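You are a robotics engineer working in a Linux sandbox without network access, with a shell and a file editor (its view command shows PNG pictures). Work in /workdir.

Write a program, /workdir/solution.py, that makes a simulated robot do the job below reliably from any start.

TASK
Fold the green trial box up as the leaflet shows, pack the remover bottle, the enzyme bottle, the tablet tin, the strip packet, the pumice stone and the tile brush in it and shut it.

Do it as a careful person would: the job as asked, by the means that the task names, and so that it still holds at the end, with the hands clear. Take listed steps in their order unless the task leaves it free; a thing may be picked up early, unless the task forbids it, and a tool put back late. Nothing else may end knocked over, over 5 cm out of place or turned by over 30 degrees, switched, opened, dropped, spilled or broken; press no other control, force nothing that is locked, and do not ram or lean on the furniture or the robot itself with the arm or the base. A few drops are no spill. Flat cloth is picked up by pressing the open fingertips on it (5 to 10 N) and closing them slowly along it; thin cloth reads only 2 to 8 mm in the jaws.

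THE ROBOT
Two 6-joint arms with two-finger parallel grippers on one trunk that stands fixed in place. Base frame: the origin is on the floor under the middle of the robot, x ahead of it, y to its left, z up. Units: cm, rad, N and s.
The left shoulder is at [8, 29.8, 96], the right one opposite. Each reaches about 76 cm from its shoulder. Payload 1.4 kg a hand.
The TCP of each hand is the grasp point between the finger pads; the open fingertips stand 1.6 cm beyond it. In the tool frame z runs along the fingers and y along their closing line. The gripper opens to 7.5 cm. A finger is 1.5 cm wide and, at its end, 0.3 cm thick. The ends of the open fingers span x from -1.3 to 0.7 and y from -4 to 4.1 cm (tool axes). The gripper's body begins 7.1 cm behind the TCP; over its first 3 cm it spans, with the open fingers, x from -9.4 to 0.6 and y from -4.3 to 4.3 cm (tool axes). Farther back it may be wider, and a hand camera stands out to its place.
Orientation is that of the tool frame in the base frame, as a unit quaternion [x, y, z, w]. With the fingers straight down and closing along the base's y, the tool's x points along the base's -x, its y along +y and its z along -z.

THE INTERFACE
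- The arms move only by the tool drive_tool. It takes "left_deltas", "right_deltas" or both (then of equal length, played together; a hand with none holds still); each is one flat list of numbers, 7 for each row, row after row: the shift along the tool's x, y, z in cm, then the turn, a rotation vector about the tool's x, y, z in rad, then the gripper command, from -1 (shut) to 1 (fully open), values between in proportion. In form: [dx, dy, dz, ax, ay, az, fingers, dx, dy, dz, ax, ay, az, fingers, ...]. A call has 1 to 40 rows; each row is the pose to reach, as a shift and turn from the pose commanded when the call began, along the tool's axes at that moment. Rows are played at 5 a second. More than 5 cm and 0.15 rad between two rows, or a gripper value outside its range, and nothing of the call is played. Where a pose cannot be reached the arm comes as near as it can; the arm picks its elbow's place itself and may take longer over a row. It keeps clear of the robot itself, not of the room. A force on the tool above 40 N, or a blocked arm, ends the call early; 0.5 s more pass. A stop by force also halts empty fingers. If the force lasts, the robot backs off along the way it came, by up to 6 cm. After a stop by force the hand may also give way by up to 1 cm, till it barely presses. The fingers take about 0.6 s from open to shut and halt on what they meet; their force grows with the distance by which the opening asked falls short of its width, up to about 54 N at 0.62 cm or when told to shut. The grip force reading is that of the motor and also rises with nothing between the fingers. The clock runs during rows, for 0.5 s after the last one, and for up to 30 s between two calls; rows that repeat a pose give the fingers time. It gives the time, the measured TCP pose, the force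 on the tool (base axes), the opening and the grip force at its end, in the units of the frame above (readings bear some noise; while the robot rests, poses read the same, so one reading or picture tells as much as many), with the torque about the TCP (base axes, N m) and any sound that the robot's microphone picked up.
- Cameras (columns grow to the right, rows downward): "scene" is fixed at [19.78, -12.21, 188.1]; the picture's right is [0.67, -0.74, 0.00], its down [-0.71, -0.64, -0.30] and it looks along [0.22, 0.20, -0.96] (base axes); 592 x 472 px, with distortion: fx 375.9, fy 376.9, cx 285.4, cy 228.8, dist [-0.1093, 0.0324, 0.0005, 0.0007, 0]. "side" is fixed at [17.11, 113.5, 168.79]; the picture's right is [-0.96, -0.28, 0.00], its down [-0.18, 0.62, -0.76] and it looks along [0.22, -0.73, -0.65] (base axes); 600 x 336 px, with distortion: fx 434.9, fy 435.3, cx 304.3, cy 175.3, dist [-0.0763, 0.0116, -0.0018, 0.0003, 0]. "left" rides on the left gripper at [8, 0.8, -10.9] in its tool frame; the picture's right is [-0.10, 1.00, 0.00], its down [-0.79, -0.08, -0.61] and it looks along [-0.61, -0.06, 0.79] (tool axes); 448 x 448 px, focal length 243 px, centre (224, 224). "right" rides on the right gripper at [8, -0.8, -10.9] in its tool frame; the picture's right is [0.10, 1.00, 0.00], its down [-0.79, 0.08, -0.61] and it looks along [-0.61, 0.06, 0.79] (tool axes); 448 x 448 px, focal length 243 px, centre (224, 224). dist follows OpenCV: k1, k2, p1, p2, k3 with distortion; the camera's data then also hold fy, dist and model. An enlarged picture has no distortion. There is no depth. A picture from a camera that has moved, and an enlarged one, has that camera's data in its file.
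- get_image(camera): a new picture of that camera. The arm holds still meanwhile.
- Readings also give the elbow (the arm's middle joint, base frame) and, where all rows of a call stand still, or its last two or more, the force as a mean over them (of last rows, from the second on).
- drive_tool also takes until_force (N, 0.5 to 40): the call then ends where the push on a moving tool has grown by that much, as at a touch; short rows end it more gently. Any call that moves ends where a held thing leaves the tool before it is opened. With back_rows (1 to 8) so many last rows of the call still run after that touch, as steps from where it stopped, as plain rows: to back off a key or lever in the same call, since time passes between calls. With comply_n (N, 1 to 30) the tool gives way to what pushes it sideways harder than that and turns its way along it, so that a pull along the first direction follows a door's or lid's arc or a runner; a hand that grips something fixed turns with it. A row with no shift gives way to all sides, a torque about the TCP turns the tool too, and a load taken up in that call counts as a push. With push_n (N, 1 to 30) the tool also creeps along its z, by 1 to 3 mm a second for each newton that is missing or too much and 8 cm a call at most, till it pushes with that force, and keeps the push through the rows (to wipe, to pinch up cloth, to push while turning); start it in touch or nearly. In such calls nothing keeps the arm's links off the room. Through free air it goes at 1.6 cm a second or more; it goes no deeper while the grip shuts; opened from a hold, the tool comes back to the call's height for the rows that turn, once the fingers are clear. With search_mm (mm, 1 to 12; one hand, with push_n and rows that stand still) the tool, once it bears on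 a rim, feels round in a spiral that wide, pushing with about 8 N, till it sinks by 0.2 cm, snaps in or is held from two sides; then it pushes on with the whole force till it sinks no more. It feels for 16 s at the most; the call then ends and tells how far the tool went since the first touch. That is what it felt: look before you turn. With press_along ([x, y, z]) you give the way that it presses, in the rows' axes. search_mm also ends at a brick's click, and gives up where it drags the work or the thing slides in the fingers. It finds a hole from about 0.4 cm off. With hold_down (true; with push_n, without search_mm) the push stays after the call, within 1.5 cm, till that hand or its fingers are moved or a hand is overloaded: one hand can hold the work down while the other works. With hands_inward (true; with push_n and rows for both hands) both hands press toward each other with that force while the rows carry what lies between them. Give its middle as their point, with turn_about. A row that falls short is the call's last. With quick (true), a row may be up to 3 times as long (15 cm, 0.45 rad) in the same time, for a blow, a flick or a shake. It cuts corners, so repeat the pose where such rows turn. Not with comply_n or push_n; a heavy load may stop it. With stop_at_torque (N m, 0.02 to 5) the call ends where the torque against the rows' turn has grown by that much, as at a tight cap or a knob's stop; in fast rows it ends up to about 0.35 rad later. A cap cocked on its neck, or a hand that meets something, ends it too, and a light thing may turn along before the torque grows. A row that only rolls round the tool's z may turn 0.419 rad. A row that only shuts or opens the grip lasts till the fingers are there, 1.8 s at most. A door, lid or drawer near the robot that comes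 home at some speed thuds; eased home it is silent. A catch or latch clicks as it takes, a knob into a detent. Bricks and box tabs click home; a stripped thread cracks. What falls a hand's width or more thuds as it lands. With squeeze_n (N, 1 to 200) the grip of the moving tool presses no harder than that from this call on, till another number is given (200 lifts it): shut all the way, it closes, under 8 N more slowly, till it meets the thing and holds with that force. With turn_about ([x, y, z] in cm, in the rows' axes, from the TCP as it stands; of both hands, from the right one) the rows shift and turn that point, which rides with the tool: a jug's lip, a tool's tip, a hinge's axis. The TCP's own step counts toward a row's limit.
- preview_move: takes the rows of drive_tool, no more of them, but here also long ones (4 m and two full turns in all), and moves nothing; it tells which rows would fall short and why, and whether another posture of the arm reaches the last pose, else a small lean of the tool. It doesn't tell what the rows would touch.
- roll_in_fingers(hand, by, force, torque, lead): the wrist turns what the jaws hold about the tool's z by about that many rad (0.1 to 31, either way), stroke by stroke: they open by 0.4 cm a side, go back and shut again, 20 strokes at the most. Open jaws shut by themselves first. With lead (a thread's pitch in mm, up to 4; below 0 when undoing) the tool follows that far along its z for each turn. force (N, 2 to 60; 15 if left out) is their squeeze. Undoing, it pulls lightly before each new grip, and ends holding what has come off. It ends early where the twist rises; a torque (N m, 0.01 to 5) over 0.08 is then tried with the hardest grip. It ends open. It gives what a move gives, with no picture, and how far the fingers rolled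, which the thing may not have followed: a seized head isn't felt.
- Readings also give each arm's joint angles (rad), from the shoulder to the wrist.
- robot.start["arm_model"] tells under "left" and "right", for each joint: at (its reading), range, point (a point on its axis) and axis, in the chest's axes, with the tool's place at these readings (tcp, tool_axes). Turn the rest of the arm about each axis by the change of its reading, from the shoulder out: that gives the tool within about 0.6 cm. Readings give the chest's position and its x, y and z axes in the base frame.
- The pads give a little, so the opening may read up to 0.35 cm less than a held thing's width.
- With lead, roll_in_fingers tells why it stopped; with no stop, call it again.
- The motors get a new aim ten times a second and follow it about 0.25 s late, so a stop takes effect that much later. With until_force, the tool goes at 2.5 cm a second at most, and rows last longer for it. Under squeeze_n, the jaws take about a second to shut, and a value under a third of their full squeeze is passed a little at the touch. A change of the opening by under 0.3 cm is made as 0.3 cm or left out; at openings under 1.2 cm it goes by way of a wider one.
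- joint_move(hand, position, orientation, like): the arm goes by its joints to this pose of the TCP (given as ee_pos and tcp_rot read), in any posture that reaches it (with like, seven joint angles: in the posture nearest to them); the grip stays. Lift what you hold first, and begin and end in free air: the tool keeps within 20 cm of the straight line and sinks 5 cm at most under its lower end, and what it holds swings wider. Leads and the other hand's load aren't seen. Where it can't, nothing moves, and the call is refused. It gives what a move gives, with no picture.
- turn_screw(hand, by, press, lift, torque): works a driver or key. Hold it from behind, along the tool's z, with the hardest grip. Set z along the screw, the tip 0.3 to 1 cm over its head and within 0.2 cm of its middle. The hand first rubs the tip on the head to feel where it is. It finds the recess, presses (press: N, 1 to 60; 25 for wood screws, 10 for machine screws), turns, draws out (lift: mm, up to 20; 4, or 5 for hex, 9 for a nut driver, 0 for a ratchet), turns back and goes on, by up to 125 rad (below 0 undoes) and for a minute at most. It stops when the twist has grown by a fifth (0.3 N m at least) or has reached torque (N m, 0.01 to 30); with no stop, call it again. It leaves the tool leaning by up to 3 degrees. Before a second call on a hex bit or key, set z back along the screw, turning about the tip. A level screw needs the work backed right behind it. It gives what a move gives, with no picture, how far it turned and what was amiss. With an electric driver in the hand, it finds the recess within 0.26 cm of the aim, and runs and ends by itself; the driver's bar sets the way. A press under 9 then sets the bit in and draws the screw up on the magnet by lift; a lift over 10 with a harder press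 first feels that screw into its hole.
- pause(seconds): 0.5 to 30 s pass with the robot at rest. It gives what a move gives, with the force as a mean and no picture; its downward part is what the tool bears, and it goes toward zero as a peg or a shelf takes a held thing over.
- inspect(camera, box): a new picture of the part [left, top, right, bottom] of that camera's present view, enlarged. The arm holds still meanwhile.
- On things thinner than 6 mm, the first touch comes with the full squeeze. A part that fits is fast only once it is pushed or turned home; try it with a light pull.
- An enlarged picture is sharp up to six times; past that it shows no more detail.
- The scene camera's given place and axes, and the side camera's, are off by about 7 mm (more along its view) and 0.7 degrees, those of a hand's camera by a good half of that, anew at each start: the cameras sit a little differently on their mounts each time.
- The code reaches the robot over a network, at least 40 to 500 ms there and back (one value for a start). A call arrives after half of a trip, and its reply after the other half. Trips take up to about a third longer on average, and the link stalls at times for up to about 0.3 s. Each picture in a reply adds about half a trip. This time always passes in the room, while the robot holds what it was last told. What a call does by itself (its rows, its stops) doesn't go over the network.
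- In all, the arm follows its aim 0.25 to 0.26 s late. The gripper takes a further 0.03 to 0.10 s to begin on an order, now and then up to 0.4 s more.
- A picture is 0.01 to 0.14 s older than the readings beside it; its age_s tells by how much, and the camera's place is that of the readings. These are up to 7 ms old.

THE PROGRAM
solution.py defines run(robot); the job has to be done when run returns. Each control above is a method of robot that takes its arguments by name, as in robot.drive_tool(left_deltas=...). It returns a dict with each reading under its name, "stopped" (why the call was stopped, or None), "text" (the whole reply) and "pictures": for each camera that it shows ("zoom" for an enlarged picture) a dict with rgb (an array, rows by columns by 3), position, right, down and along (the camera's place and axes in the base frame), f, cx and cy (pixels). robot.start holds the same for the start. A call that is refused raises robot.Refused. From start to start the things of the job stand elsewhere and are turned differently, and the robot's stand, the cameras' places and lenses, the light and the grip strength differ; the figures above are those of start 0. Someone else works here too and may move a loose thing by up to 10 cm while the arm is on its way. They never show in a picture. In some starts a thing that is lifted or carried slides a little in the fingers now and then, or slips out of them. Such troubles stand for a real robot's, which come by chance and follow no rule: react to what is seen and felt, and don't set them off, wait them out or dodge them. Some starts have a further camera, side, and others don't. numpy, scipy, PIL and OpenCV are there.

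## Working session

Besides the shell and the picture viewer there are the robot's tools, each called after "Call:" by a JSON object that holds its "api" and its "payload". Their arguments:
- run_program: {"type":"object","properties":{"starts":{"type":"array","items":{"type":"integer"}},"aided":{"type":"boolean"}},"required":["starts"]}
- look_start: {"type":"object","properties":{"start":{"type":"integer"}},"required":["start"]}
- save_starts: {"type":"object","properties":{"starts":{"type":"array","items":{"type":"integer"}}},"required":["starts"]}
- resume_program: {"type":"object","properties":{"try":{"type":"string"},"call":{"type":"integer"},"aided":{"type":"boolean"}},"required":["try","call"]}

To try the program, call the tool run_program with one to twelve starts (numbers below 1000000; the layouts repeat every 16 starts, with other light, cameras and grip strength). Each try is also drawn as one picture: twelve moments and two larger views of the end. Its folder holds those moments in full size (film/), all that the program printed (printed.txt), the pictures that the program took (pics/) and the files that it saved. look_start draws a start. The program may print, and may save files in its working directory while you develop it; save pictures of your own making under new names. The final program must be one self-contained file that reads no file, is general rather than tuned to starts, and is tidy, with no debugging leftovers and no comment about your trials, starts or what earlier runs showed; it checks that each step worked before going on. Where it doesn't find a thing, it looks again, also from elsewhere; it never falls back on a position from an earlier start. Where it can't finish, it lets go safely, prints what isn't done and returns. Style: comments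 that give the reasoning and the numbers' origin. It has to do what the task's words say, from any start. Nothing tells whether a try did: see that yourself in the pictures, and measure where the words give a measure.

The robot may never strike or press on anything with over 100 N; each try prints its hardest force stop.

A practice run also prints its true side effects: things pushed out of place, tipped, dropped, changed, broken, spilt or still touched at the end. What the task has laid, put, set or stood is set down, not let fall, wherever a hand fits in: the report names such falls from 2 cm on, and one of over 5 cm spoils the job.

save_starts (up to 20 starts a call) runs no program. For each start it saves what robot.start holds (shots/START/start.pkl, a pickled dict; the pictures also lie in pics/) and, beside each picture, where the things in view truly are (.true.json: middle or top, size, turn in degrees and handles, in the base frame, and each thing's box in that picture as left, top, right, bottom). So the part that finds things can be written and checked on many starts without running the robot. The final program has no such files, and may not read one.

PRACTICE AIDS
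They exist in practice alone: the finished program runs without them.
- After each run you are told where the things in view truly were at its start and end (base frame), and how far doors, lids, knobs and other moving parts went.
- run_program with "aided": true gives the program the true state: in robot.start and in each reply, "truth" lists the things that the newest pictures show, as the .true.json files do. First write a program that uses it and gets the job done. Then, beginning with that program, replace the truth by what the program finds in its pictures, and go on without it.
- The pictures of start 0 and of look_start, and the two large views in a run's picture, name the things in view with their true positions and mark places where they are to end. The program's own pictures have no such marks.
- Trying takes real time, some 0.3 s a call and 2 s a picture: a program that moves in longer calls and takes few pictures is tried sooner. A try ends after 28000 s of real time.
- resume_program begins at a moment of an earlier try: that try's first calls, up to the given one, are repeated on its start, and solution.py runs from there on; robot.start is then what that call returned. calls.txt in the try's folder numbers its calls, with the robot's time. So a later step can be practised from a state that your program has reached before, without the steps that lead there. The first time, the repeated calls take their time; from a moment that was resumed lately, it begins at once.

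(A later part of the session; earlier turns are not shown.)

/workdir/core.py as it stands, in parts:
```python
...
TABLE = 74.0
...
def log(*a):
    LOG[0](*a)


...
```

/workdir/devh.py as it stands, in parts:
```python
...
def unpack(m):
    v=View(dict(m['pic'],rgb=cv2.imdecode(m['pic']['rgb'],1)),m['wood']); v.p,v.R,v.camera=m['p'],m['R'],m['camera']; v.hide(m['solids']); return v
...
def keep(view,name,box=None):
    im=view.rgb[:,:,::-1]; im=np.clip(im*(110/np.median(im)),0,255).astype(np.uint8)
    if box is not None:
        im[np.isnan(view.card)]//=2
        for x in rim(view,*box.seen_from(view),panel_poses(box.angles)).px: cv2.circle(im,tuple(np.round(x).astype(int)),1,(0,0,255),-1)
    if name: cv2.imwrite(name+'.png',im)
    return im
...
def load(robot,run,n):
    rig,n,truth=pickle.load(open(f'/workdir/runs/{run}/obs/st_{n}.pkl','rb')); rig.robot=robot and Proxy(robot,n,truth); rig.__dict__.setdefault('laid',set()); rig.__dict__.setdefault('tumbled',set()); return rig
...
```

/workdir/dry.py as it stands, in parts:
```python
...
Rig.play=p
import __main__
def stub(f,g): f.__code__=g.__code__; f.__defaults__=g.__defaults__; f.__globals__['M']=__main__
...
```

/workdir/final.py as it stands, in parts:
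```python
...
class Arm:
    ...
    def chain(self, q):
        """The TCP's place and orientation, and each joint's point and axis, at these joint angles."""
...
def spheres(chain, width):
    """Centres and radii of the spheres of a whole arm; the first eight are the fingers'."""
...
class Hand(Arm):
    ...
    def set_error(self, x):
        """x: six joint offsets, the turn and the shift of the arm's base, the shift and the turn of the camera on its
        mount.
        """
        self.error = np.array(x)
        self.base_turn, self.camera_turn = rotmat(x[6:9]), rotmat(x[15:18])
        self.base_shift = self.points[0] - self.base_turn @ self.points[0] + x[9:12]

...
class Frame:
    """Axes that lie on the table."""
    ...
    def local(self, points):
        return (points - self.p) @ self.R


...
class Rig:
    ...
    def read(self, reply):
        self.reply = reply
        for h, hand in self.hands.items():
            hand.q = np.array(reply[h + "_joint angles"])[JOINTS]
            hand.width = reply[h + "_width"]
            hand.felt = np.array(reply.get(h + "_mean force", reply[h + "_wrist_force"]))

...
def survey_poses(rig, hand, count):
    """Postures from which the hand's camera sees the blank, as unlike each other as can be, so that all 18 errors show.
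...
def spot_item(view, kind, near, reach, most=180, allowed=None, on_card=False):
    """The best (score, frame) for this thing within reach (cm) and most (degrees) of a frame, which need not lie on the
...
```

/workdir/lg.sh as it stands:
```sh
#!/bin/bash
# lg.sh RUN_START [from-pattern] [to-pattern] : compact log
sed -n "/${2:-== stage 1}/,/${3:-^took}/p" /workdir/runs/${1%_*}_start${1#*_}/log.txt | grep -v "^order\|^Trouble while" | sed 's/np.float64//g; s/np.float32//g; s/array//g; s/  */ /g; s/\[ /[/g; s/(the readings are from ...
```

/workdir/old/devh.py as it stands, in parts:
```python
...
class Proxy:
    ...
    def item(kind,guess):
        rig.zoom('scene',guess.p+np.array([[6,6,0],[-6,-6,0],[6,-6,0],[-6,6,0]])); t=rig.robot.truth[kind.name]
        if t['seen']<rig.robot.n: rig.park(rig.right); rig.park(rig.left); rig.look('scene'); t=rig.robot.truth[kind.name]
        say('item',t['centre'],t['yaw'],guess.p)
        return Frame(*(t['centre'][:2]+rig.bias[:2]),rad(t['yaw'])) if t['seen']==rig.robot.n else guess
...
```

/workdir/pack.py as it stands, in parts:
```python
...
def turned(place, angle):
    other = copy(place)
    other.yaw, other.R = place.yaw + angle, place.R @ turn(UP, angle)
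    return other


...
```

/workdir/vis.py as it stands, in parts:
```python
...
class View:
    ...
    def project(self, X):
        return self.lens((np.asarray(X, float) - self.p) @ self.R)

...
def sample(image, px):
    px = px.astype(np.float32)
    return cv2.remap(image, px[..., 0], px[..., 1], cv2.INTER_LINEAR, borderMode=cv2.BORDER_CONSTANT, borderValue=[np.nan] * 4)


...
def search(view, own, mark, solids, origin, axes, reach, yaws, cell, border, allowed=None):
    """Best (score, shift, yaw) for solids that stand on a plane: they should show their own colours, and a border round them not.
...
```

View /tmp/m.png

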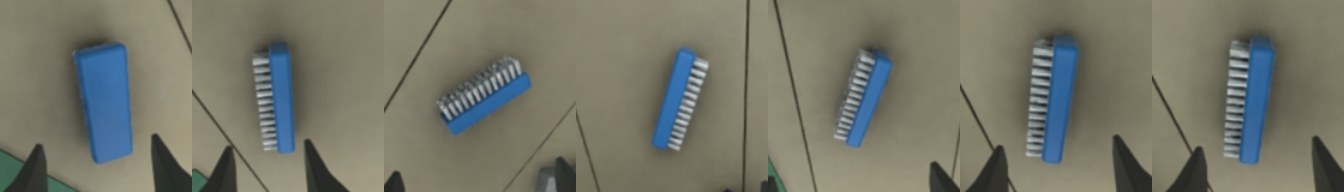

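```bash
cd /workdir && W=210 ./lg.sh 069_117 "== stage 7" | grep -v "est \[.*{}\|observe 0.*inf\|^PLAN take\|^grasp"; echo; for r in runs/06[89]_start*; do echo $r $(grep -h "  entered\|  free\|  pressed" $r/log.txt | tail -3 | sed 's/  */ /g' | tr '\n' ' '); done | cut -c1-230
```

```text
STEP == stage 7 @330 t1015 19:14
STEP pack the remover bottle @330 t1015 19:14
 item remover bottle 0.92 [0.05 -0.01] 0
 took 4.16 [-0.22 0.59 -0.15] [-0.2 0.54 -0. ]
 set 4.16 [0.17 -0.03 0.04] [-0.01 0.3 -0. ] [-1.2 0.18 6.01]
 item remover bottle 0.76 [0.1 0. ] 0
STEP pack the enzyme bottle @344 t1045 19:15
 item enzyme bottle 0.81 [0.1 0.05] -2
 took 4.16 [0.48 0.23 0.39] [0.19 0.08 -0. ]
 set 4.13 [0.03 0.35 1.07] [0.05 -0.01 -0. ] [-1.42 -3.24 10.91]
 item enzyme bottle 0.68 [-0.05 0.2 ] 0
STEP pack the tablet tin @358 t1081 19:16
 item tablet tin 0.93 [-0.1 -0.05] 0
 took 5.09 [-0.18 -0.49 -0.03] [-0.06 -0.51 -0. ]
 set 5.09 [0.06 -0.02 0.12] [0.08 -0.33 -0. ] [-0.57 1.59 6.57]
 item tablet tin 0.74 [0.21 -0.13] 0
STEP pack the strip packet @372 t1111 19:17
 item strip packet 0.87 [-0.45 -0.1 ] 0
 took 3.49 [-0.14 -0.05 -0.03] [-0.29 -0.05 -0. ]
 set 3.49 [-0.28 0.58 -0.19] [-0.22 0.05 -0. ] [0.26 -1.83 3.1 ]
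 item strip packet 0.92 [-0.15 0.3 ] 0
STEP pack the pumice stone @387 t1150 19:18
 item pumice stone 0.95 [-0.15 0.1 ] 0
 took 3.33 [0.06 -0.04 -0.22] [0.12 0.15 -0. ]
 observe 1 ['scene', 'left', 'side'] 144 [1. 0.9 1. ] [0.1 0.12] inf [0.22 0.14] 0.9
 set 3.33 [-0.13 0.2 -0.1 ] [0.17 -0.02 -0. ] [-0.72 0.03 5.48]
 item pumice stone 0.86 [-0.03 0.21] 1
 observe 1 ['scene', 'left', 'side'] 159 [1. 1. 1.] [0.1 0.13] inf [-0.02 0.01] -0.2
STEP pack the tile brush @403 t1187 19:20
 item tile brush 0.87 [-0.33 0.04] -1
 took 2.75 [-0.21 0.14 0.14] [-0.24 0.07 -0. ]
 set 2.75 [0.32 -0.09 -0.06] [-0.14 0.25 -0. ] [-1.36 0.82 5.2 ]
 item tile brush 0.85 [-0. 0.1] -2
 item remover bottle 0.63 [-0.35 -0.2 ] -2
 item enzyme bottle 0.59 [0.15 0.01] 2
 item tablet tin 0.65 [-0.42 0.06] 0
 item strip packet 0.89 [-0.2 -0.45] 0
 item pumice stone 0.82 [0.13 -0.13] 1
 item tile brush 0.88 [0.2 -0.35] 2
STEP == stage 8 @420 t1239 19:22
STEP shut the lid @420 t1239 19:22
PLAN lift the lid -0.3 1.4
PLAN tuck the flap in 0.0 2.4
 down [-1.69 0.75 2.59] [-0.36 -0.17 -0.16]
 backed [-0.22 -0.08 0.08] [-0.24 -0.01 -0.32]
 folded [-0. -0.2 -0.48] [-0.15 -0.23 -0.04] [3.07 -2.07 0.67] [-1.44 3.69 0.89]
 folded [0. -0.29 -0.09] [-0.09 -0.17 -0.04] [0.44 -3.36 0.73] [-1.47 3.76 1.17]
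 entered [-0.11 -0.33 -0.6 ] [0.83 -2.67 1.27]
 free [0.09 0.46 -0.37] [-2.49 -0.71 0.73]
 pressed [0.16 0.47 0.97] [0.73 1.51 13.38]
 observe 0 ['scene', 'left'] 142 [1. 0.82] [0.08 0.17] 65.3 [-0.07 0.03] 0.6
 [442 t1322] est [39.49 -1.05] 10.0 {'lid': 93, 'back': 91} err None TRUE 
STEP == end @443 t1330 19:25
DONE
took 3789 s, cpu 164 calls,real,robot: {'drive_tool': [264.0, 2861.0, 1287.0], 'get_image': [106.0, 277.0, 0.0], 'inspect': [66.0, 205.0, 0.0], 'joint_move': [3.0, 7.0, 4.0], 'pause': [4.0, 136.0, 40.0]}

runs/068_start0 entered [ 0.03 -0.3 -0.48] [ 1.08 -2.58 2.31] free [ 0.13 0.41 -0.6 ] [-2.65 -0.34 0.86] pressed [ 0.13 0.3 -0.46] [0.29 1.81 6.65]
runs/068_start1 entered [-0.06 -0.27 -0.5 ] [ 0.97 -2.56 1.71] free [-0.04 0.54 -0.55] [-2.32 -0.55 0.95] pressed [-0.07 0.35 -0.4 ] [-0.74 1.36 6.92]
runs/068_start10 entered [-0.03 -0.31 -0.57] [ 0.77 -2.55 3.11] free [ 0.02 0.37 -0.63] [-2.36 -0.58 0.72] pressed [ 0.02 0.35 -0.56] [0.51 1.72 7.08]
runs/068_start11 entered [-0.01 -0.2 -0.33] [ 0.99 -2.96 2.45] free [ 0.15 0.35 -0.55] [-2.06 -0.92 1.05] pressed [-0.08 0.17 -0.29] [1.07 1.7 8.7 ]
runs/068_start12 entered [-0.13 -0.19 -0.6 ] [ 0.91 -2. 1.35] free [-0.01 0.6 -0.37] [-2.41 -0.21 1.19] pressed [ 0.06 0.27 -0.68] [0.35 1.53 5.19]
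runs/068_start13 entered [-0.17 -0.35 -0.61] [ 0.61 -2.2 2.89] free [ 0.12 0.61 -0.5 ] [-2.48 -0.48 1.12] pressed [-0.14 0.03 -0.71] [-0.58 0.94 5.2 ]
runs/068_start15
runs/068_start2 entered [-0.21 -0.27 -0.6 ] [ 0.76 -2.28 2.94] free [ 0.02 0.51 -0.39] [-2.2 -0.38 0.87] pressed [-0.06 0.41 -0.66] [0.32 1.68 5.26]
runs/068_start4 entered [-0.16 -0.11 -0.58] [ 0.89 -2.2 2.93] free [-0.1 0.45 -0.69] [-2.8 -0.64 0.96] pressed [-0.15 0.1 -0.61] [0.25 1.6 6.32]
runs/068_start7 entered [-0.25 -0.26 -0.5 ] [ 0.66 -2.64 1.49] free [ 0.1 0.45 -0.5 ] [-2.01 -0.79 1.15] pressed [-0.23 0.04 -0.52] [0.38 1.48 7.31]
runs/068_start8 entered [-0.18 -0.17 -0.53] [ 0.65 -1.5 1.42] free [ 0.07 0.51 -0.45] [-2.4 -0.57 0.79] pressed [ 0.06 0.2 -0.65] [0.3 1.42 6. ]
runs/068_start9 entered [-0.03 -0.27 -0.65] [ 0.94 -1.83 1.53] free [ 0.05 0.47 -0.5 ] [-2.09 -0.39 0.88] pressed [-0.01 0.29 -0.58] [0.36 1.74 6.67]
runs/069_start112
runs/069_start114 entered [-0.03 -0.11 -0.59] [ 0.73 -2.6 2.3 ] free [ 0.03 0.37 -0.58] [-2.78 -0.49 0.81] pressed [ 0.09 0.26 -0.41] [0.93 1.53 7.54]
runs/069_start115 entered [-0.12 -0.2 -0.4 ] [ 0.69 -3.32 3.3 ] free [-0.07 0.18 -0.67] [-2.87 -1.18 0.54] pressed [-0.01 -0.08 -0.45] [0.65 1. 7.54]
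runs/069_start116
runs/069_start117 entered [-0.11 -0.33 -0.6 ] [ 0.83 -2.67 1.27] free [ 0.09 0.46 -0.37] [-2.49 -0.71 0.73] pressed [0.16 0.47 0.97] [ 0.73 1.51 13.38]
runs/069_start118 entered [-0.07 -0.24 -0.58] [ 1.12 -2.47 2.04] free [ 0.02 0.44 -0.53] [-2.05 -0.69 1.15] pressed [ 0.06 0.27 -0.58] [-0.36 1.4 6.01]
runs/069_start121 pressed [-0.07 -8.65 5.28] [ 0.64 -0.43 17.19] 2
runs/069_start122 entered [-0.15 -0.34 -0.68] [ 0.49 -2.79 2.44] free [-0.04 0.35 -0.51] [-2.41 -0.61 0.62] pressed [-0.01 0.16 -0.64] [-0.46 1.22 5.69]
runs/069_start123 entered [-0.14 -0.2 -0.64] [ 0.81 -2.62 1.22] free [ 0.17 0.25 -0.44] [-2.38 -0.85 0.99] pressed [ 0.19 0.13 -0.54] [0.92 1.61 7.14]
runs/069_start124 pressed [-0.34 -9.03 2.1 ] [ 0. -0.18 0.61] 0 pressed [-1.06 -9.59 1.75] [0.25 0.03 0.68] 0 pressed [-1.08 -9.26 1.81] [ 0.05 -0.24 0.47] 0
runs/069_start126 entered [-0.02 -0.32 -0.69] [ 1.02 -2.05 2.37] free [ 0.06 0.41 -0.53] [-2.07 -0.62 0.52] pressed [-0.15 0.22 -0.66] [-0.48 1.62 4.85]
runs/069_start127 entered [-0.12 -0.06 -0.53] [ 0.82 -2.03 1.4 ] free [-0.06 0.39 -0.54] [-2.43 -0.64 0.76] pressed [ 0.04 0.34 -0.77] [0.32 1.51 5.58]
```

```bash
cd /workdir && ls runs/069_start117/pics | tail -12; ls runs/069_start117/; python - <<'E'
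from PIL import Image
im=Image.open('/workdir/runs/069_start117/film.png'); print(im.size)
E
```

```text
466_left.json
466_left.png
469_right.json
469_right.png
472_zoom.json
472_zoom.png
473_right.json
473_right.png
490_zoom.json
490_zoom.png
492_left.json
492_left.png
calls.txt
film
film.png
log.txt
obs
pics
printed.txt
solution.py
(1280, 1000)
```

```bash
cd /workdir && ls runs/069_start117/pics | grep png | tail -14 | tr '\n' ' '; python - <<'E'
import cv2,numpy as np
P='/workdir/runs/069_start117/'
f=cv2.imread(P+'film.png'); 
a=[cv2.resize(cv2.imread(P+'pics/'+n),(426,426)) for n in ('469_right.png','490_zoom.png','492_left.png')]
top=np.hstack(a); top=np.clip(top*1.4,0,255).astype(np.uint8)
cv2.imwrite('/tmp/m.png',np.vstack([cv2.resize(top,(1280,426)),f[540:]]))
E
```

```text
449_zoom.png 450_left.png 451_zoom.png 453_left.png 459_zoom.png 460_left.png 464_left.png 465_zoom.png 466_left.png 469_right.png 472_zoom.png 473_right.png 490_zoom.png 492_left.png 
```

View /tmp/m.png

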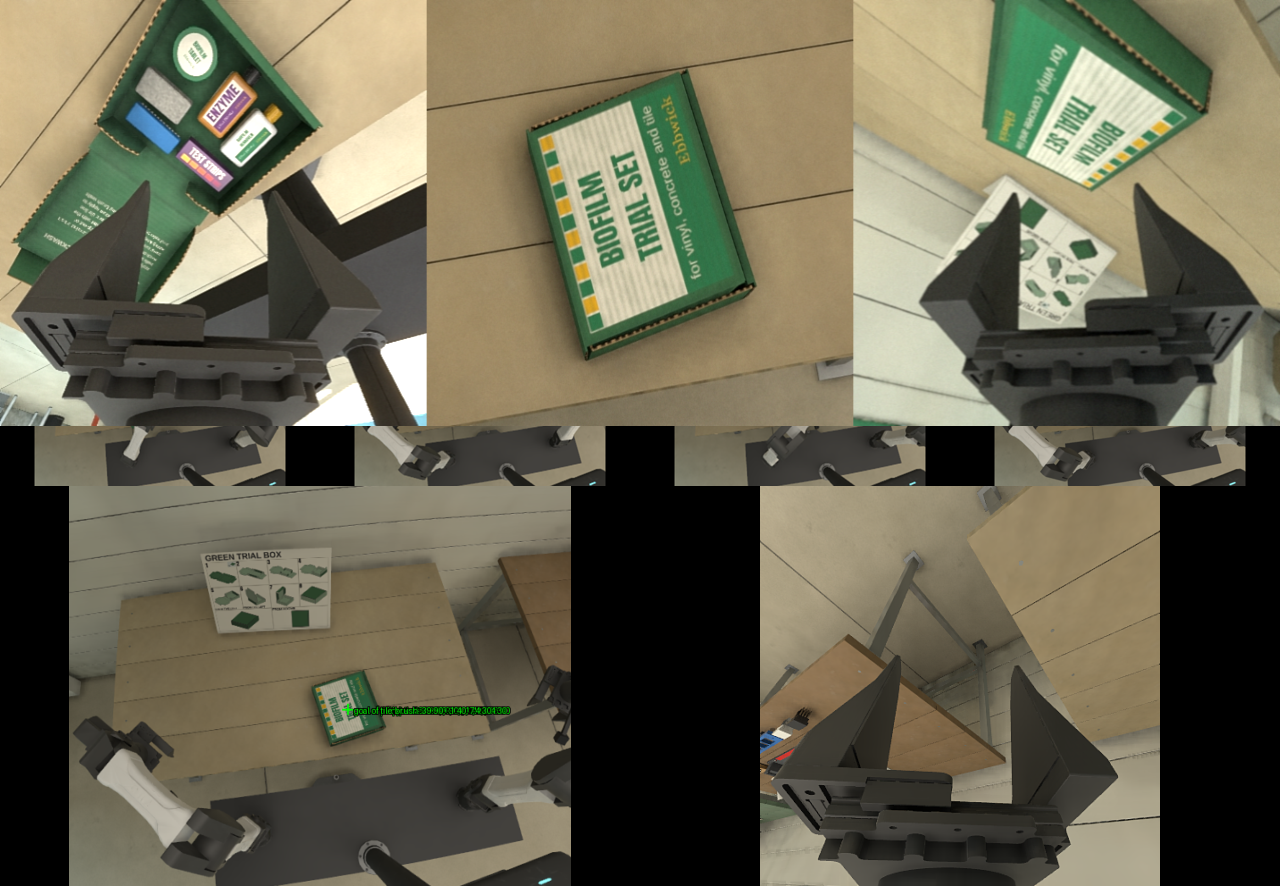

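```bash
cd /workdir && cat > /tmp/e117.py <<'E'
import sys,os,glob; os.chdir('/tmp'); sys.path.insert(0,'/workdir')
from devh import *
fs=sorted(glob.glob('/workdir/runs/069_start117/obs/*_item.pkl'))
ims=[]
rig=load(None,'069_start117',420)
def rect(v,F,z,h=11):
    g=np.dstack(np.meshgrid(np.arange(-h,h,0.05),np.arange(h,-h,-0.05),[z]))
    px=v.project((g@F.R.T+F.p).reshape(-1,3)).reshape(*g.shape[:2],2).astype(np.float32)
    return cv2.remap(keep(v,None),px[...,0],px[...,1],cv2.INTER_LINEAR)
for f in fs:
    d=pickle.load(open(f,'rb'))
    if d['kind']!='enzyme bottle': continue
    v=unpack(d['views'][0]); it=Frame(); it.p,it.R=d['found']; it.yaw=np.arctan2(it.R[1,0],it.R[0,0]); inside=it.p[2]>TABLE+.1
    F=rig.box if inside else it
    im=rect(v,F,2.0)
    for s in BOTTLE:
        P=F.local(s@it.R.T+it.p)[:,:2]; P=cv2.convexHull(np.int32(np.c_[(P[:,0]+11)/.05,(11-P[:,1])/.05])); cv2.polylines(im,[P],True,(0,0,255),1)
    print(f[-12:],[round(float(spot_item(v,KINDS[1],turned(it,a),2.5,10,None,inside)[0]),3) for a in (0,np.pi)])
    ims.append(im)
cv2.imwrite('/tmp/m.png',np.hstack(ims[-3:]))
E
python /tmp/e117.py; grep -n "enzyme" runs/069_start117/log.txt | head; sed -n 1,75p vis.py
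```

```text
346_item.pkl [0.808, 0.819]
356_item.pkl [0.635, 0.654]
12:  seen scene enzyme bottle 0.28 [68.4  46.29] 10
18:  seen scene enzyme bottle 0.77 [ 63.59 -22.55] -24
248:STEP pack the enzyme bottle @344 t1045 19:15
249:PLAN take the enzyme bottle -1.4 1.4
251:  item enzyme bottle 0.81 [0.1  0.05] -2
256:  item enzyme bottle 0.68 [-0.05  0.2 ] 0
306:  item enzyme bottle 0.59 [0.15 0.01] 2
from core import *

CARD = 0.25


def mirrored(points):
    return [(-u, v) for u, v in points[::-1]]


def symmetric(half):
    return half + mirrored(half)


def _panels():
    P = {"base": (None, (0, -9.25), (1, 0), symmetric([(10.15, -9.15), (10.15, 9.15)])),
         "front": ("base", (0, -9.15), (-1, 0), symmetric([(10.2, -14.4), (10.2, -9.15)])),
         "top": ("front", (0, -14.48), (-1, 0), symmetric([(9.72, -15.17), (9.75, -14.4)])),
         "inner": ("top", (0, -15.17), (-1, 0), symmetric([(3.7, -20.29), (3.95, -20.59), (7.1, -20.59), (7.35, -20.29), (9.42, -20.29), (9.72, -15.17)])),
         "back": ("base", (0, 9.15), (1, 0), symmetric([(10.1, 9.15), (10.1, 14.4)])),
         "lid": ("back", (0, 14.45), (1, 0), symmetric([(9.68, 14.4), (9.68, 31.72)])),
         "flap": ("lid", (0, 31.74), (1, 0), symmetric([(9.08, 31.72), (7.89, 36.12)]))}
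    side = [(10.15, -8.75), (15.3, -8.75), (15.3, 8.75), (10.15, 8.75)]
    ear = [(10.45, 8.75), (15.1, 8.75), (15.1, 12.75), (14.13, 14.65), (10.45, 14.65)]
    wing = [(9.68, 15.1), (10.5, 15.28), (11.38, 15.83), (12.3, 16.83), (13.18, 18.15), (14.06, 20.0),
            (14.06, 29.26), (9.68, 31.06)]
    for name, s in (("far", 1), ("near", -1)):
        flip = (lambda points: points) if s > 0 else mirrored
        P[name] = ("base", (s * 10.15, 0), (0, -s), flip(side))
        P[name + " back ear"] = (name, (0, 8.8), (1, 0), flip(ear))
        P[name + " front ear"] = (name, (0, -8.8), (-1, 0), flip([(u, -v) for u, v in ear[::-1]]))
        P[name + " wing"] = ("lid", (s * 9.69, 0), (0, -s), flip(wing))
    return P


PANELS = _panels()


def panel_poses(angles):
    """Each panel's (R, t) from the flat blank's mid-plane to the box frame; angles in degrees."""
    poses = {}
    for name, (parent, pivot, axis, _) in PANELS.items():
        R, t = poses[parent] if parent else (np.eye(3), np.array([0, 0, CARD / 2]))
        a = angles.get(name, 0.0)
        if a:
            r, c = turn((*axis, 0), np.radians(a)), np.array([*pivot, 0.0])
            R, t = R @ r, t + R @ (c - r @ c)
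        poses[name] = R, t
    return poses


def _rim(spacing=0.8):
    names, points, tangents = [], [], []
    for k, (_, _, _, corners) in enumerate(PANELS.values()):
        corners = np.array(corners, float)
        for a, b in zip(corners, np.roll(corners, -1, 0)):
            n = max(1, int(round(np.linalg.norm(b - a) / spacing)))
            for t in (np.arange(n) + 0.5) / n:
                names.append(k), points.append([*(a + t * (b - a)), 0]), tangents.append([*unit(b - a), 0])
    return np.array(names), np.array(points), np.array(tangents)


RIM_PANEL, RIM_POINT, RIM_TANGENT = _rim()
CORNERS = [np.array([(u, v, 0) for u, v in panel[3]]) for panel in PANELS.values()]


def folded(poses, flat, panel):
    """Points of the flat blank, each on its panel (by number), in the box frame."""
    turns, shifts = (np.array(part)[panel] for part in zip(*poses.values()))
    return np.einsum("nij,nj->ni", turns, flat) + shifts


WOOD = np.array([-0.10, -0.35])
CARD_TINT = np.array([0.47, 0.42])
```

View /tmp/m.png

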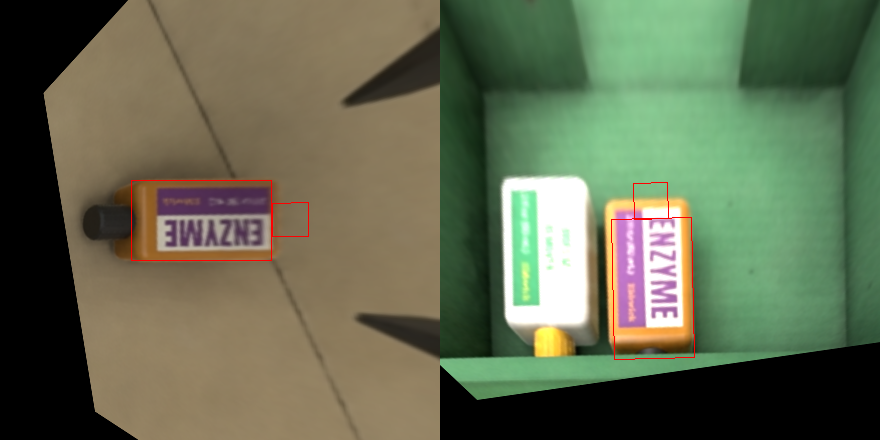

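```bash
cd /workdir && sed -n 75,135p vis.py; sed -n 225,240p vis.py; cat ed.py
```

```text
def pose_of(pic):
    return np.array(pic["position"], float), Rotation.from_matrix(np.column_stack([pic["right"], pic["down"], pic["along"]])).as_matrix()


class View:
    def __init__(self, pic, wood=WOOD):
        self.p, self.R = pose_of(pic)
        self.f = np.array([pic["f"], pic.get("fy", pic["f"])], float)
        self.c = np.array([pic["cx"], pic["cy"]], float) - 0.5
        self.dist, self.distant = pic.get("dist"), self.p[2] > TABLE + 70
        self.rgb = cv2.GaussianBlur(pic["rgb"].astype(np.float32), (0, 0), 0.8)
        self.size = np.array(self.rgb.shape[1::-1])
        logs = np.log(self.rgb + 6)
        logs[..., 0] = np.where(self.rgb[..., 0] > 248, np.maximum(logs[..., 0], logs[..., 1] - wood[0]), logs[..., 0])
        self.tint = (logs[..., 1:] - logs[..., :1] - wood).astype(np.float32)
        self.tint[self.rgb.min(2) > 245] = 0.09, 0.26
        green, blue, light = self.tint[..., 0], self.tint[..., 1], self.rgb.mean(2)
        card, table = (green > 0.35) & (blue < green + 0.3), np.hypot(green, blue) < 0.12
        dark = max(1.15 * np.percentile(light[card], 75) if card.sum() > 2000 else 0, 0.72 * np.median(light[table]) if table.sum() > 2000 else 0)
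        grey = (np.abs(green - 0.09) < 0.11) & (np.abs(blue - 0.33) < 0.2)
        self.tint[grey & (light < min(dark, 170) * (1 if self.distant else 0.5))] = np.nan
        self.nearest = None
        self.card = np.where(blue < green + 0.3, np.clip((green - 0.27) / 0.08, -1, 1), np.nan)

    def lens(self, C):
        """Pixels of points given in the camera's frame."""
        xy = C[..., :2] / np.maximum(C[..., 2:], 0.01)
        if self.dist is not None:
            k1, k2, p1, p2, _ = self.dist
            x, y = xy[..., 0], xy[..., 1]
            r = np.minimum(x * x + y * y, 2.0)
            f = 1 + k1 * r + k2 * r * r
            xy = np.stack([x * f + 2 * p1 * x * y + p2 * (r + 2 * x * x), y * f + p1 * (r + 2 * y * y) + 2 * p2 * x * y], -1)
        return np.clip(xy * self.f + self.c, -3e4, 3e4)

    def project(self, X):
        return self.lens((np.asarray(X, float) - self.p) @ self.R)

    def holds(self, px):
        return ((px >= 0) & (px <= self.size - 1)).all(-1)

    def mask(self, polygons, scale=1.0):
        """The pixels that these convex polygons, given in the camera's frame, cover."""
        mask = np.zeros(np.round(self.size[::-1] * scale).astype(int), np.uint8)
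        for C in polygons:
            ahead = C[:, 2] > 1
            if not ahead.all():
                step, cut = np.roll(C, -1, 0) - C, ahead != np.roll(ahead, -1)
                C = np.vstack([C[ahead], C[cut] + step[cut] * (1 - C[cut, 2:]) / step[cut, 2:]])
            if len(C):
                px = (self.lens(C) + 0.5) * scale - 0.5
                cv2.fillConvexPoly(mask, cv2.convexHull(np.round(px * 8).astype(np.int32)), 1, shift=3)
        return mask

    def hide(self, solids):
        """Blank out what lies behind these convex solids."""
        mask = self.mask([(corners - self.p) @ self.R for corners in solids]) > 0
        self.tint[mask] = self.card[mask] = np.nan


        card = card[np.isfinite(card).all(1)]
        agree.append((card[:, :2].max(1) > 0) & (card[:, 2:].min(1) < 0))
    count = sum(map(len, agree))
    return Fit(x, np.sqrt(np.diag(np.linalg.inv(H))), count, sum(a.sum() for a in agree) / max(count, 1), [a.sum() / max(len(a), 1) for a in agree])


def cast(solids, eye, half, cell):
    """Plan of what these convex solids hide of the plane z = 0 from an eye."""
    mask = np.zeros((2 * half + 1, 2 * half + 1), np.uint8)
    for points in solids:
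        cells = (eye + (points - eye) * eye[2] / (eye[2] - points[:, 2:]))[:, 1::-1] / cell + half
        cv2.fillConvexPoly(mask, cv2.convexHull(np.round(cells * 8).astype(np.int32)), 1, shift=3)
    return mask


def search(view, own, mark, solids, origin, axes, reach, yaws, cell, border, allowed=None):
def sub(f,*pairs):
    s=open(f).read()
    for a,b in pairs:
        assert s.count(a)==1,(f,a,s.count(a))
        s=s.replace(a,b)
    open(f,'w').write(s)
def between(f,a,b,new):
    s=open(f).read(); i=s.index(a); j=s.index(b,i) if b else len(s)
    open(f,'w').write(s[:i]+new+s[j:])
```

```bash
cd /workdir && cat > /tmp/cap.py <<'E'
import sys,os,glob; os.chdir('/tmp'); sys.path.insert(0,'/workdir')
from devh import *
from multiprocessing import Pool
def rect(v,F,z,h=7.5,w=3.5,c=0.1):
    g=np.dstack(np.meshgrid(np.arange(-h,h,c),np.arange(w,-w,-c),[z]))
    px=v.project((g@F.R.T+F.p).reshape(-1,3)).reshape(*g.shape[:2],2).astype(np.float32)
    return cv2.remap(keep(v,None),px[...,0],px[...,1],cv2.INTER_LINEAR)
def contrast(view,item):
    cap,flanks=(np.array([(u,v,z) for u in (3.4,3.7,4.0) for v in vs]) for vs,z in (((-0.3,0,0.3),1.5),((-1.9,-1.6,1.6,1.9),1.5)))
    a,b=(np.median(sample(np.log(view.rgb+6),view.project(p@item.R.T+item.p)[None])[0],0) for p in (cap,flanks))
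    return np.linalg.norm(a-b)
def one(f):
    d=pickle.load(open(f,'rb'))
    if 'bottle' not in d['kind']: return
    v=unpack(d['views'][0]); it=Frame(); it.p,it.R=d['found']; it.yaw=np.arctan2(it.R[1,0],it.R[0,0]); inside=it.p[2]>TABLE+.1
    other=turned(it,np.pi); other.p=it.at(-1.2,0,0)
    return f,d['kind'],inside,contrast(v,it),contrast(v,other),rect(v,it,1.6)
if __name__=='__main__':
    fs=sorted(glob.glob('/workdir/runs/06[789]_start*/obs/*_item.pkl'))
    with Pool(2) as p: R=[r for r in p.map(one,fs,8) if r]
    pickle.dump(R,open('/tmp/cap.pkl','wb'))
    for name in ('enzyme bottle','remover bottle'):
      for inside in (False,True):
        S=[r for r in R if r[1]==name and r[2]==inside]; ims=[]
        for r in S:
            im=r[5].copy(); cv2.putText(im,'%s %.1f %.1f'%(r[0].split('/')[3][1:].replace('start',''),r[3],r[4]),(1,10),0,0.38,(0,0,255) if r[3]<r[4] else (255,255,255),1); ims.append(im)
        ims+=[ims[0]*0]*(-len(ims)%8)
        cv2.imwrite(f'/tmp/cap_{name[0]}{int(inside)}.png',np.vstack([np.hstack(ims[i:i+8]) for i in range(0,len(ims),8)]))
        print(name,inside,len(S),sum(r[3]<r[4] for r in S))
E
time python /tmp/cap.py; python -c "
import cv2,numpy as np
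cv2.imwrite('/tmp/m.png',np.vstack([cv2.imread(f'/tmp/cap_{k}.png') for k in ('e0','r0')]))"; grep -n "def sample" -A6 vis.py
```

```text
enzyme bottle False 72 1
enzyme bottle True 33 6
remover bottle False 70 0
remover bottle True 32 1
136:def sample(image, px):
137-    px = px.astype(np.float32)
138-    return cv2.remap(image, px[..., 0], px[..., 1], cv2.INTER_LINEAR, borderMode=cv2.BORDER_CONSTANT, borderValue=[np.nan] * 4)
139-
140-
141-def faces(R, t, poses):
142-    """The panels' corners, for a box whose frame lies at (R, t)."""
real	0m5.923s
user	0m9.796s
sys	0m1.101s
```

View /tmp/m.png

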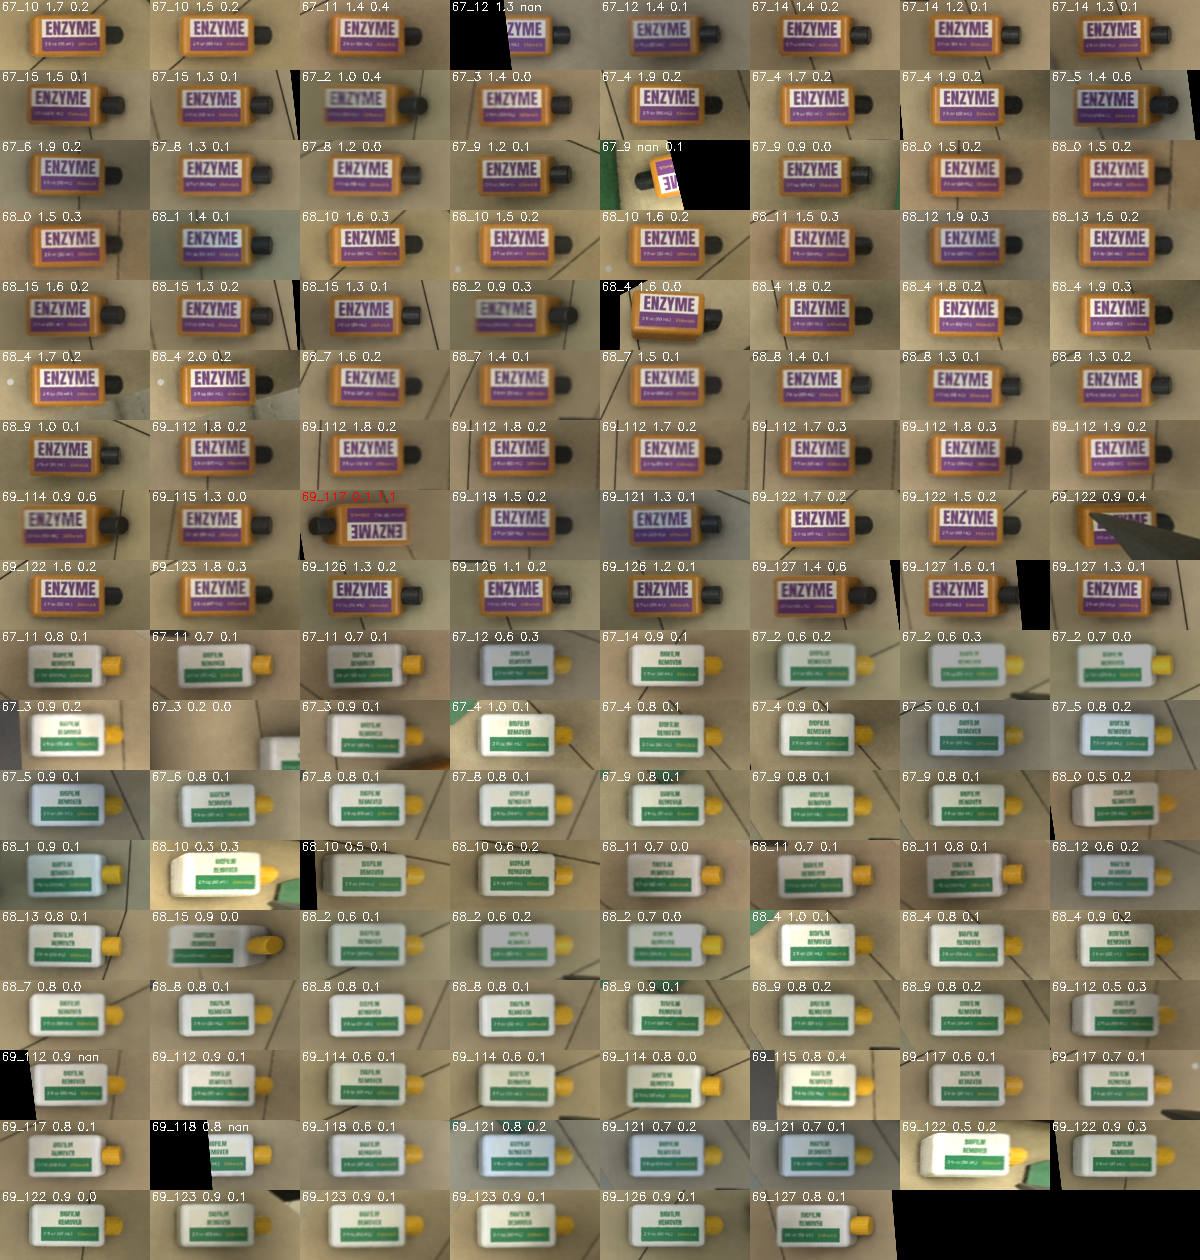

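```bash
cd /workdir && python - <<'E'
import re,glob
for f in sorted(glob.glob('runs/06[89]_start*/log.txt')):
    t=open(f).read()
    for m in re.finditer(r'STEP fold the (far|near) side(.*?)(?=STEP)',t,re.S):
        b=m[2]; ov=re.findall(r'overbent (\d+) (\d+)',b); sw=re.findall(r'sweep (\d+)',b)
        est=re.findall(r"est .*?\{(.*?)\}",b); tr=re.findall(r'TRUE (.*)',b)
        tt=re.search(r'(?:^| )'+m[1]+r'=(-?\d+)',tr[-1]) if tr else None
        print(f.split('/')[1][1:].replace('start',''),m[1],sw[-1:] ,ov,est[-1].replace("'",'') if est else '', tt and tt[1],[x[:50] for x in re.findall(r'TROUBLE (.*)',b)])
E
```

```text
68_0 near ['131'] [('12', '144'), ('15', '146')] near: 93, nBE: -15, nFE: -18 89 []
68_0 far ['130'] [('12', '148')] far: 91, fBE: -24, fFE: -25 90 []
68_1 near ['130'] [('12', '143'), ('15', '151')] near: 95, nBE: -36, nFE: -32 94 []
68_1 far ['130'] [('12', '149')] far: 87, fBE: -16, fFE: -13 88 []
68_10 far ['129'] [('12', '148')] far: 92, fBE: -31, fFE: -31 92 []
68_10 near ['129'] [('12', '145'), ('15', '149')] near: 17 91 []
68_11 near ['129'] [('12', '144'), ('15', '149')] near: 93, nBE: -38, nFE: -43 95 []
68_11 far ['129'] [('12', '145'), ('15', '153')] far: 96, fBE: -40, fFE: -41 95 []
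68_12 near ['130'] [('12', '144'), ('15', '153')] near: 96, nBE: -43, nFE: -41 95 []
68_12 far [] [] far: 0, fBE: 2, fFE: 1 None ['stopped in row 14 (right hand): the force on the t']
68_12 far ['131'] [('12', '142'), ('15', '152')] far: 93, fBE: -34, fFE: -35 93 []
68_13 near ['130'] [('12', '145'), ('15', '151')] near: 20 95 []
68_13 far ['130'] [('12', '147')] far: 94, fBE: -31, fFE: -32 92 []
68_15 near ['130'] [('12', '142'), ('15', '147')] near: 50 95 []
68_15 far ['130'] [('12', '144')] far: 96, fBE: 3, fFE: 0 None ['stopped in row 7 (left hand): the arm was blocked ']
68_2 far ['133'] [('12', '151')] far: 88, fBE: -15, fFE: -15 88 []
68_2 near [] [] near: 1, nBE: 0, nFE: 1 None ['stopped in row 9 (left hand): the force on the too']
68_2 near [] [] near: 1, nBE: 0, nFE: 1 None ['stopped in row 15 (left hand): the force on the to']
68_2 near ['131'] [('12', '146')] near: 93, nBE: -30, nFE: -29 93 []
68_4 far ['130'] [('12', '150')] far: 89, fBE: -26, fFE: -27 91 []
68_4 near [] [] near: 1, nBE: 0, nFE: 1 None ['stopped in row 8 (left hand): the force on the too']
68_4 near ['131'] [('12', '147')] near: 94, nBE: -39, nFE: -36 94 []
68_7 far ['129'] [('12', '149')] far: 95, fBE: -38, fFE: -36 94 []
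68_7 near ['130'] [('12', '146')] near: 53 91 []
68_8 near ['129'] [('12', '143'), ('15', '147')] near: 94, nBE: -29, nFE: -31 94 []
68_8 far ['130'] [('12', '149')] far: 85, fBE: -17, fFE: -12 88 []
68_9 far ['132'] [('12', '148')] far: 89, fBE: -17, fFE: -17 88 []
68_9 near ['130'] [('12', '144'), ('15', '152')] near: 95, nBE: -35, nFE: -30 94 []
69_112 near [] [] near: 0, nBE: -9, nFE: -6 None ['stopped in row 8 (right hand): the force on the to']
69_112 far ['130'] [] far: 79, fBE: -6, fFE: -7 None ['stopped in row 7 (right hand): the arm was blocked']
69_112 near [] [] near: 4, nBE: -9, nFE: -6 None ['the finger missed the near side']
69_112 far ['132'] [('12', '150')] far: 96, fBE: -43, fFE: -38 None []
69_112 near ['129'] [('12', '144'), ('15', '155')] near: 96, nBE: -43, nFE: -40 None []
69_114 far ['129'] [('12', '149')] far: 87, fBE: -18, fFE: -12 None []
69_114 near ['129'] [('12', '144'), ('15', '149')] near: 93, nBE: -28, nFE: -29 None []
69_115 far ['130'] [('12', '148')] far: 87, fBE: -27, fFE: -19 None []
69_115 near ['131'] [('12', '145')] near: 92, nBE: -31, nFE: -31 None []
69_117 near [] [] near: 3, nBE: -6, nFE: 0 None ['a pose was out of reach']
69_117 near ['131'] [('12', '143'), ('15', '147')] near: 95, nBE: -41, nFE: -40 None []
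69_117 far ['130'] [('12', '144'), ('15', '152')] far: 95, fBE: -40, fFE: -37 None []
69_118 far ['134'] [('12', '151')] far: 94, fBE: -30, fFE: -37 None []
69_118 near ['129'] [('12', '140'), ('15', '146')] near: 96, nBE: -45, nFE: -41 None []
69_121 far ['130'] [('12', '149')] far: 87, fBE: -14, fFE: -13 None []
69_121 near ['129'] [('12', '145'), ('15', '152')] near: 96, nBE: -34, nFE: -28 None []
69_122 far ['129'] [('12', '150')] far: 94, fBE: -36, fFE: -34 None []
69_122 near ['129'] [('12', '142'), ('15', '145')] near: 91, nBE: -15, nFE: -14 None []
69_123 near [] [] near: 14, nBE: 10, nFE: 2 None ['stopped in row 22 (right hand): the arm was blocke']
69_123 near ['130'] [('12', '145')] near: 92, nBE: -11, nFE: -15 None []
69_123 far ['130'] [('12', '144'), ('15', '154')] far: 91, fBE: -28, fFE: -32 None []
69_124 near ['130'] [('12', '147')] near: 94, nBE: -39, nFE: -40 None []
69_124 far ['132'] [] far: 81, fBE: -7, fFE: -7 None ['stopped in row 7 (left hand): the arm was blocked ']
69_126 far ['130'] [('12', '148')] far: 95, fBE: -43, fFE: -12 None []
69_126 near ['133'] [('12', '147')] near: 94, nBE: -31, nFE: -27 None []
69_127 near ['129'] [('12', '143'), ('15', '147')] near: 93, nBE: -30, nFE: -36 None []
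69_127 far ['131'] [('12', '146')] far: 88, fBE: -16, fFE: -14 None []
```

```bash
cd /workdir && cat runs/069_start116/log.txt | cut -c1-260 | head -30; cat > /tmp/e116.py <<'E'
import sys,os,glob; os.chdir('/tmp'); sys.path.insert(0,'/workdir')
from devh import *
from multiprocessing import Pool
def gap(hand,q):
    ch=hand.chain(q); c,r=spheres(ch,7.5); c,r=c[:-10],r[:-10]
    a=ch[2][0]*[1,1,0]+[0,0,85]; col=a+np.linspace(0,1,8)[:,None]*[0,0,12]
    return (cdist(c,col)-r[:,None]).min()
def one(run):
    ns=sorted(int(f.split('_')[-1][:-4]) for f in glob.glob(f'/workdir/runs/{run}/obs/st_*.pkl'))
    if len(ns)<2: return run,None
    rig=load(None,run,ns[1]); out=[]
    for h in rig.hands.values():
        h.set_error(np.zeros(18)); P=survey_poses(rig,h,12); out+=[(round(gap(h,q),1),round(q[1],2)) for q in P]
    return run,sorted(out)[:3]
if __name__=='__main__':
    with Pool(2) as p:
        for r in p.map(one,[d.split('/')[-1] for d in sorted(glob.glob('/workdir/runs/06[89]_start*'))]): print(r[0],r[1] and [(float(a),float(b)) for a,b in r[1]])
    rig=load(None,'069_start116',0); print(gap(rig.left,PARK))
E
python /tmp/e116.py
```

```text
began 18:22:26
STEP == stage 0 @0 t0 18:22
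blank [28.94 10.49] -2.5 265 [0.97 1.  ]
room [(np.float32(1.67), array([56.5, 10. ]), np.float64(16.5)), (np.float32(1.58), array([56.,  8.]), np.float64(13.5))]
STOP None ["left hand out of reach, approached as far as the arm can: row 11 (row 11: the arm would meet the robot's body; short by 1.2 cm and 0.017 rad)"] [('left', array([0.3, 1. , 1.6]), np.float64(49.1), np.float64(3.3)), ('right', array([ 1.9, -0.1,  0.6]
Beginning the stage again: joint_move was refused: it found no way there; nothing moved
TROUBLE again joint_move was refused: it found no way there; nothing moved
realign [ -3.  52. -33.  37.  29.  -2.]
blank [29.02 10.22] -2.5 280 [1. 1.]
room [(np.float32(1.67), array([56., 10.]), np.float64(16.5)), (np.float32(1.58), array([56.,  8.]), np.float64(14.0))]
STOP None ["left hand out of reach, approached as far as the arm can: row 11 (row 11: the arm would meet the robot's body; short by 1.0 cm and 0.017 rad)"] [('left', array([0.9, 0.8, 0.8]), np.float64(49.2), np.float64(3.3)), ('right', array([-1.2,  0.6, -0.8]
FAILED 0 joint_move was refused: it found no way there; nothing moved ['carry_out:156', 'prepare:41', 'survey:222', 'travel:387', 'realign:392', 'call:238']
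realign [  1.  55. -34.  39.  29.   0.]
took 106 s, cpu 14 calls,real,robot: {'drive_tool': [8.0, 35.0, 44.0], 'get_image': [8.0, 15.0, 0.0], 'inspect': [8.0, 30.0, 0.0], 'joint_move': [2.0, 3.0, 2.0]}
068_start0 [(17.0, 0.01), (19.4, -0.25), (20.6, 0.22)]
068_start1 [(15.4, -0.0), (18.7, 0.13), (18.9, -0.11)]
068_start10 [(13.6, -0.14), (14.9, -0.13), (16.4, -0.26)]
068_start11 [(16.5, -0.14), (25.8, 0.21), (27.4, 0.49)]
068_start12 [(24.2, 0.18), (24.6, 0.43), (26.8, 0.23)]
068_start13 [(14.2, -0.09), (18.3, 0.13), (22.5, 0.15)]
068_start15 [(21.0, 0.31), (23.2, -0.03), (24.5, 0.16)]
068_start2 [(13.7, -0.13), (15.7, -0.46), (16.4, -0.12)]
068_start4 [(4.9, -0.53), (11.5, -0.21), (13.1, -0.05)]
068_start7 [(13.0, -0.09), (13.0, 0.25), (15.4, -0.01)]
068_start8 [(13.7, -0.34), (15.7, -0.16), (16.4, 0.24)]
068_start9 [(12.6, -0.51), (16.2, 0.16), (19.4, -0.16)]
069_start112 [(17.6, 0.03), (19.7, -0.23), (20.9, 0.23)]
069_start114 [(7.0, -0.26), (13.8, -0.57), (16.4, -0.09)]
069_start115 [(14.0, 0.08), (16.4, -0.05), (16.9, -0.16)]
069_start116 None
069_start117 [(21.0, -0.17), (21.0, -0.09), (23.6, 0.26)]
069_start118 [(9.2, -0.15), (14.8, -0.51), (17.1, -0.07)]
069_start121 [(15.3, 0.13), (15.4, -0.23), (18.7, -0.07)]
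069_start122 [(12.7, -0.19), (15.9, -0.29), (16.8, -0.39)]
069_start123 [(16.6, -0.14), (25.7, 0.21), (27.3, 0.49)]
069_start124 [(24.1, 0.41), (24.3, 0.17), (27.0, 0.23)]
069_start126 [(11.2, -0.23), (15.5, -0.47), (15.6, -0.15)]
069_start127 [(21.6, 0.33), (24.0, -0.0), (24.4, 0.17)]
21.006865642702497
```

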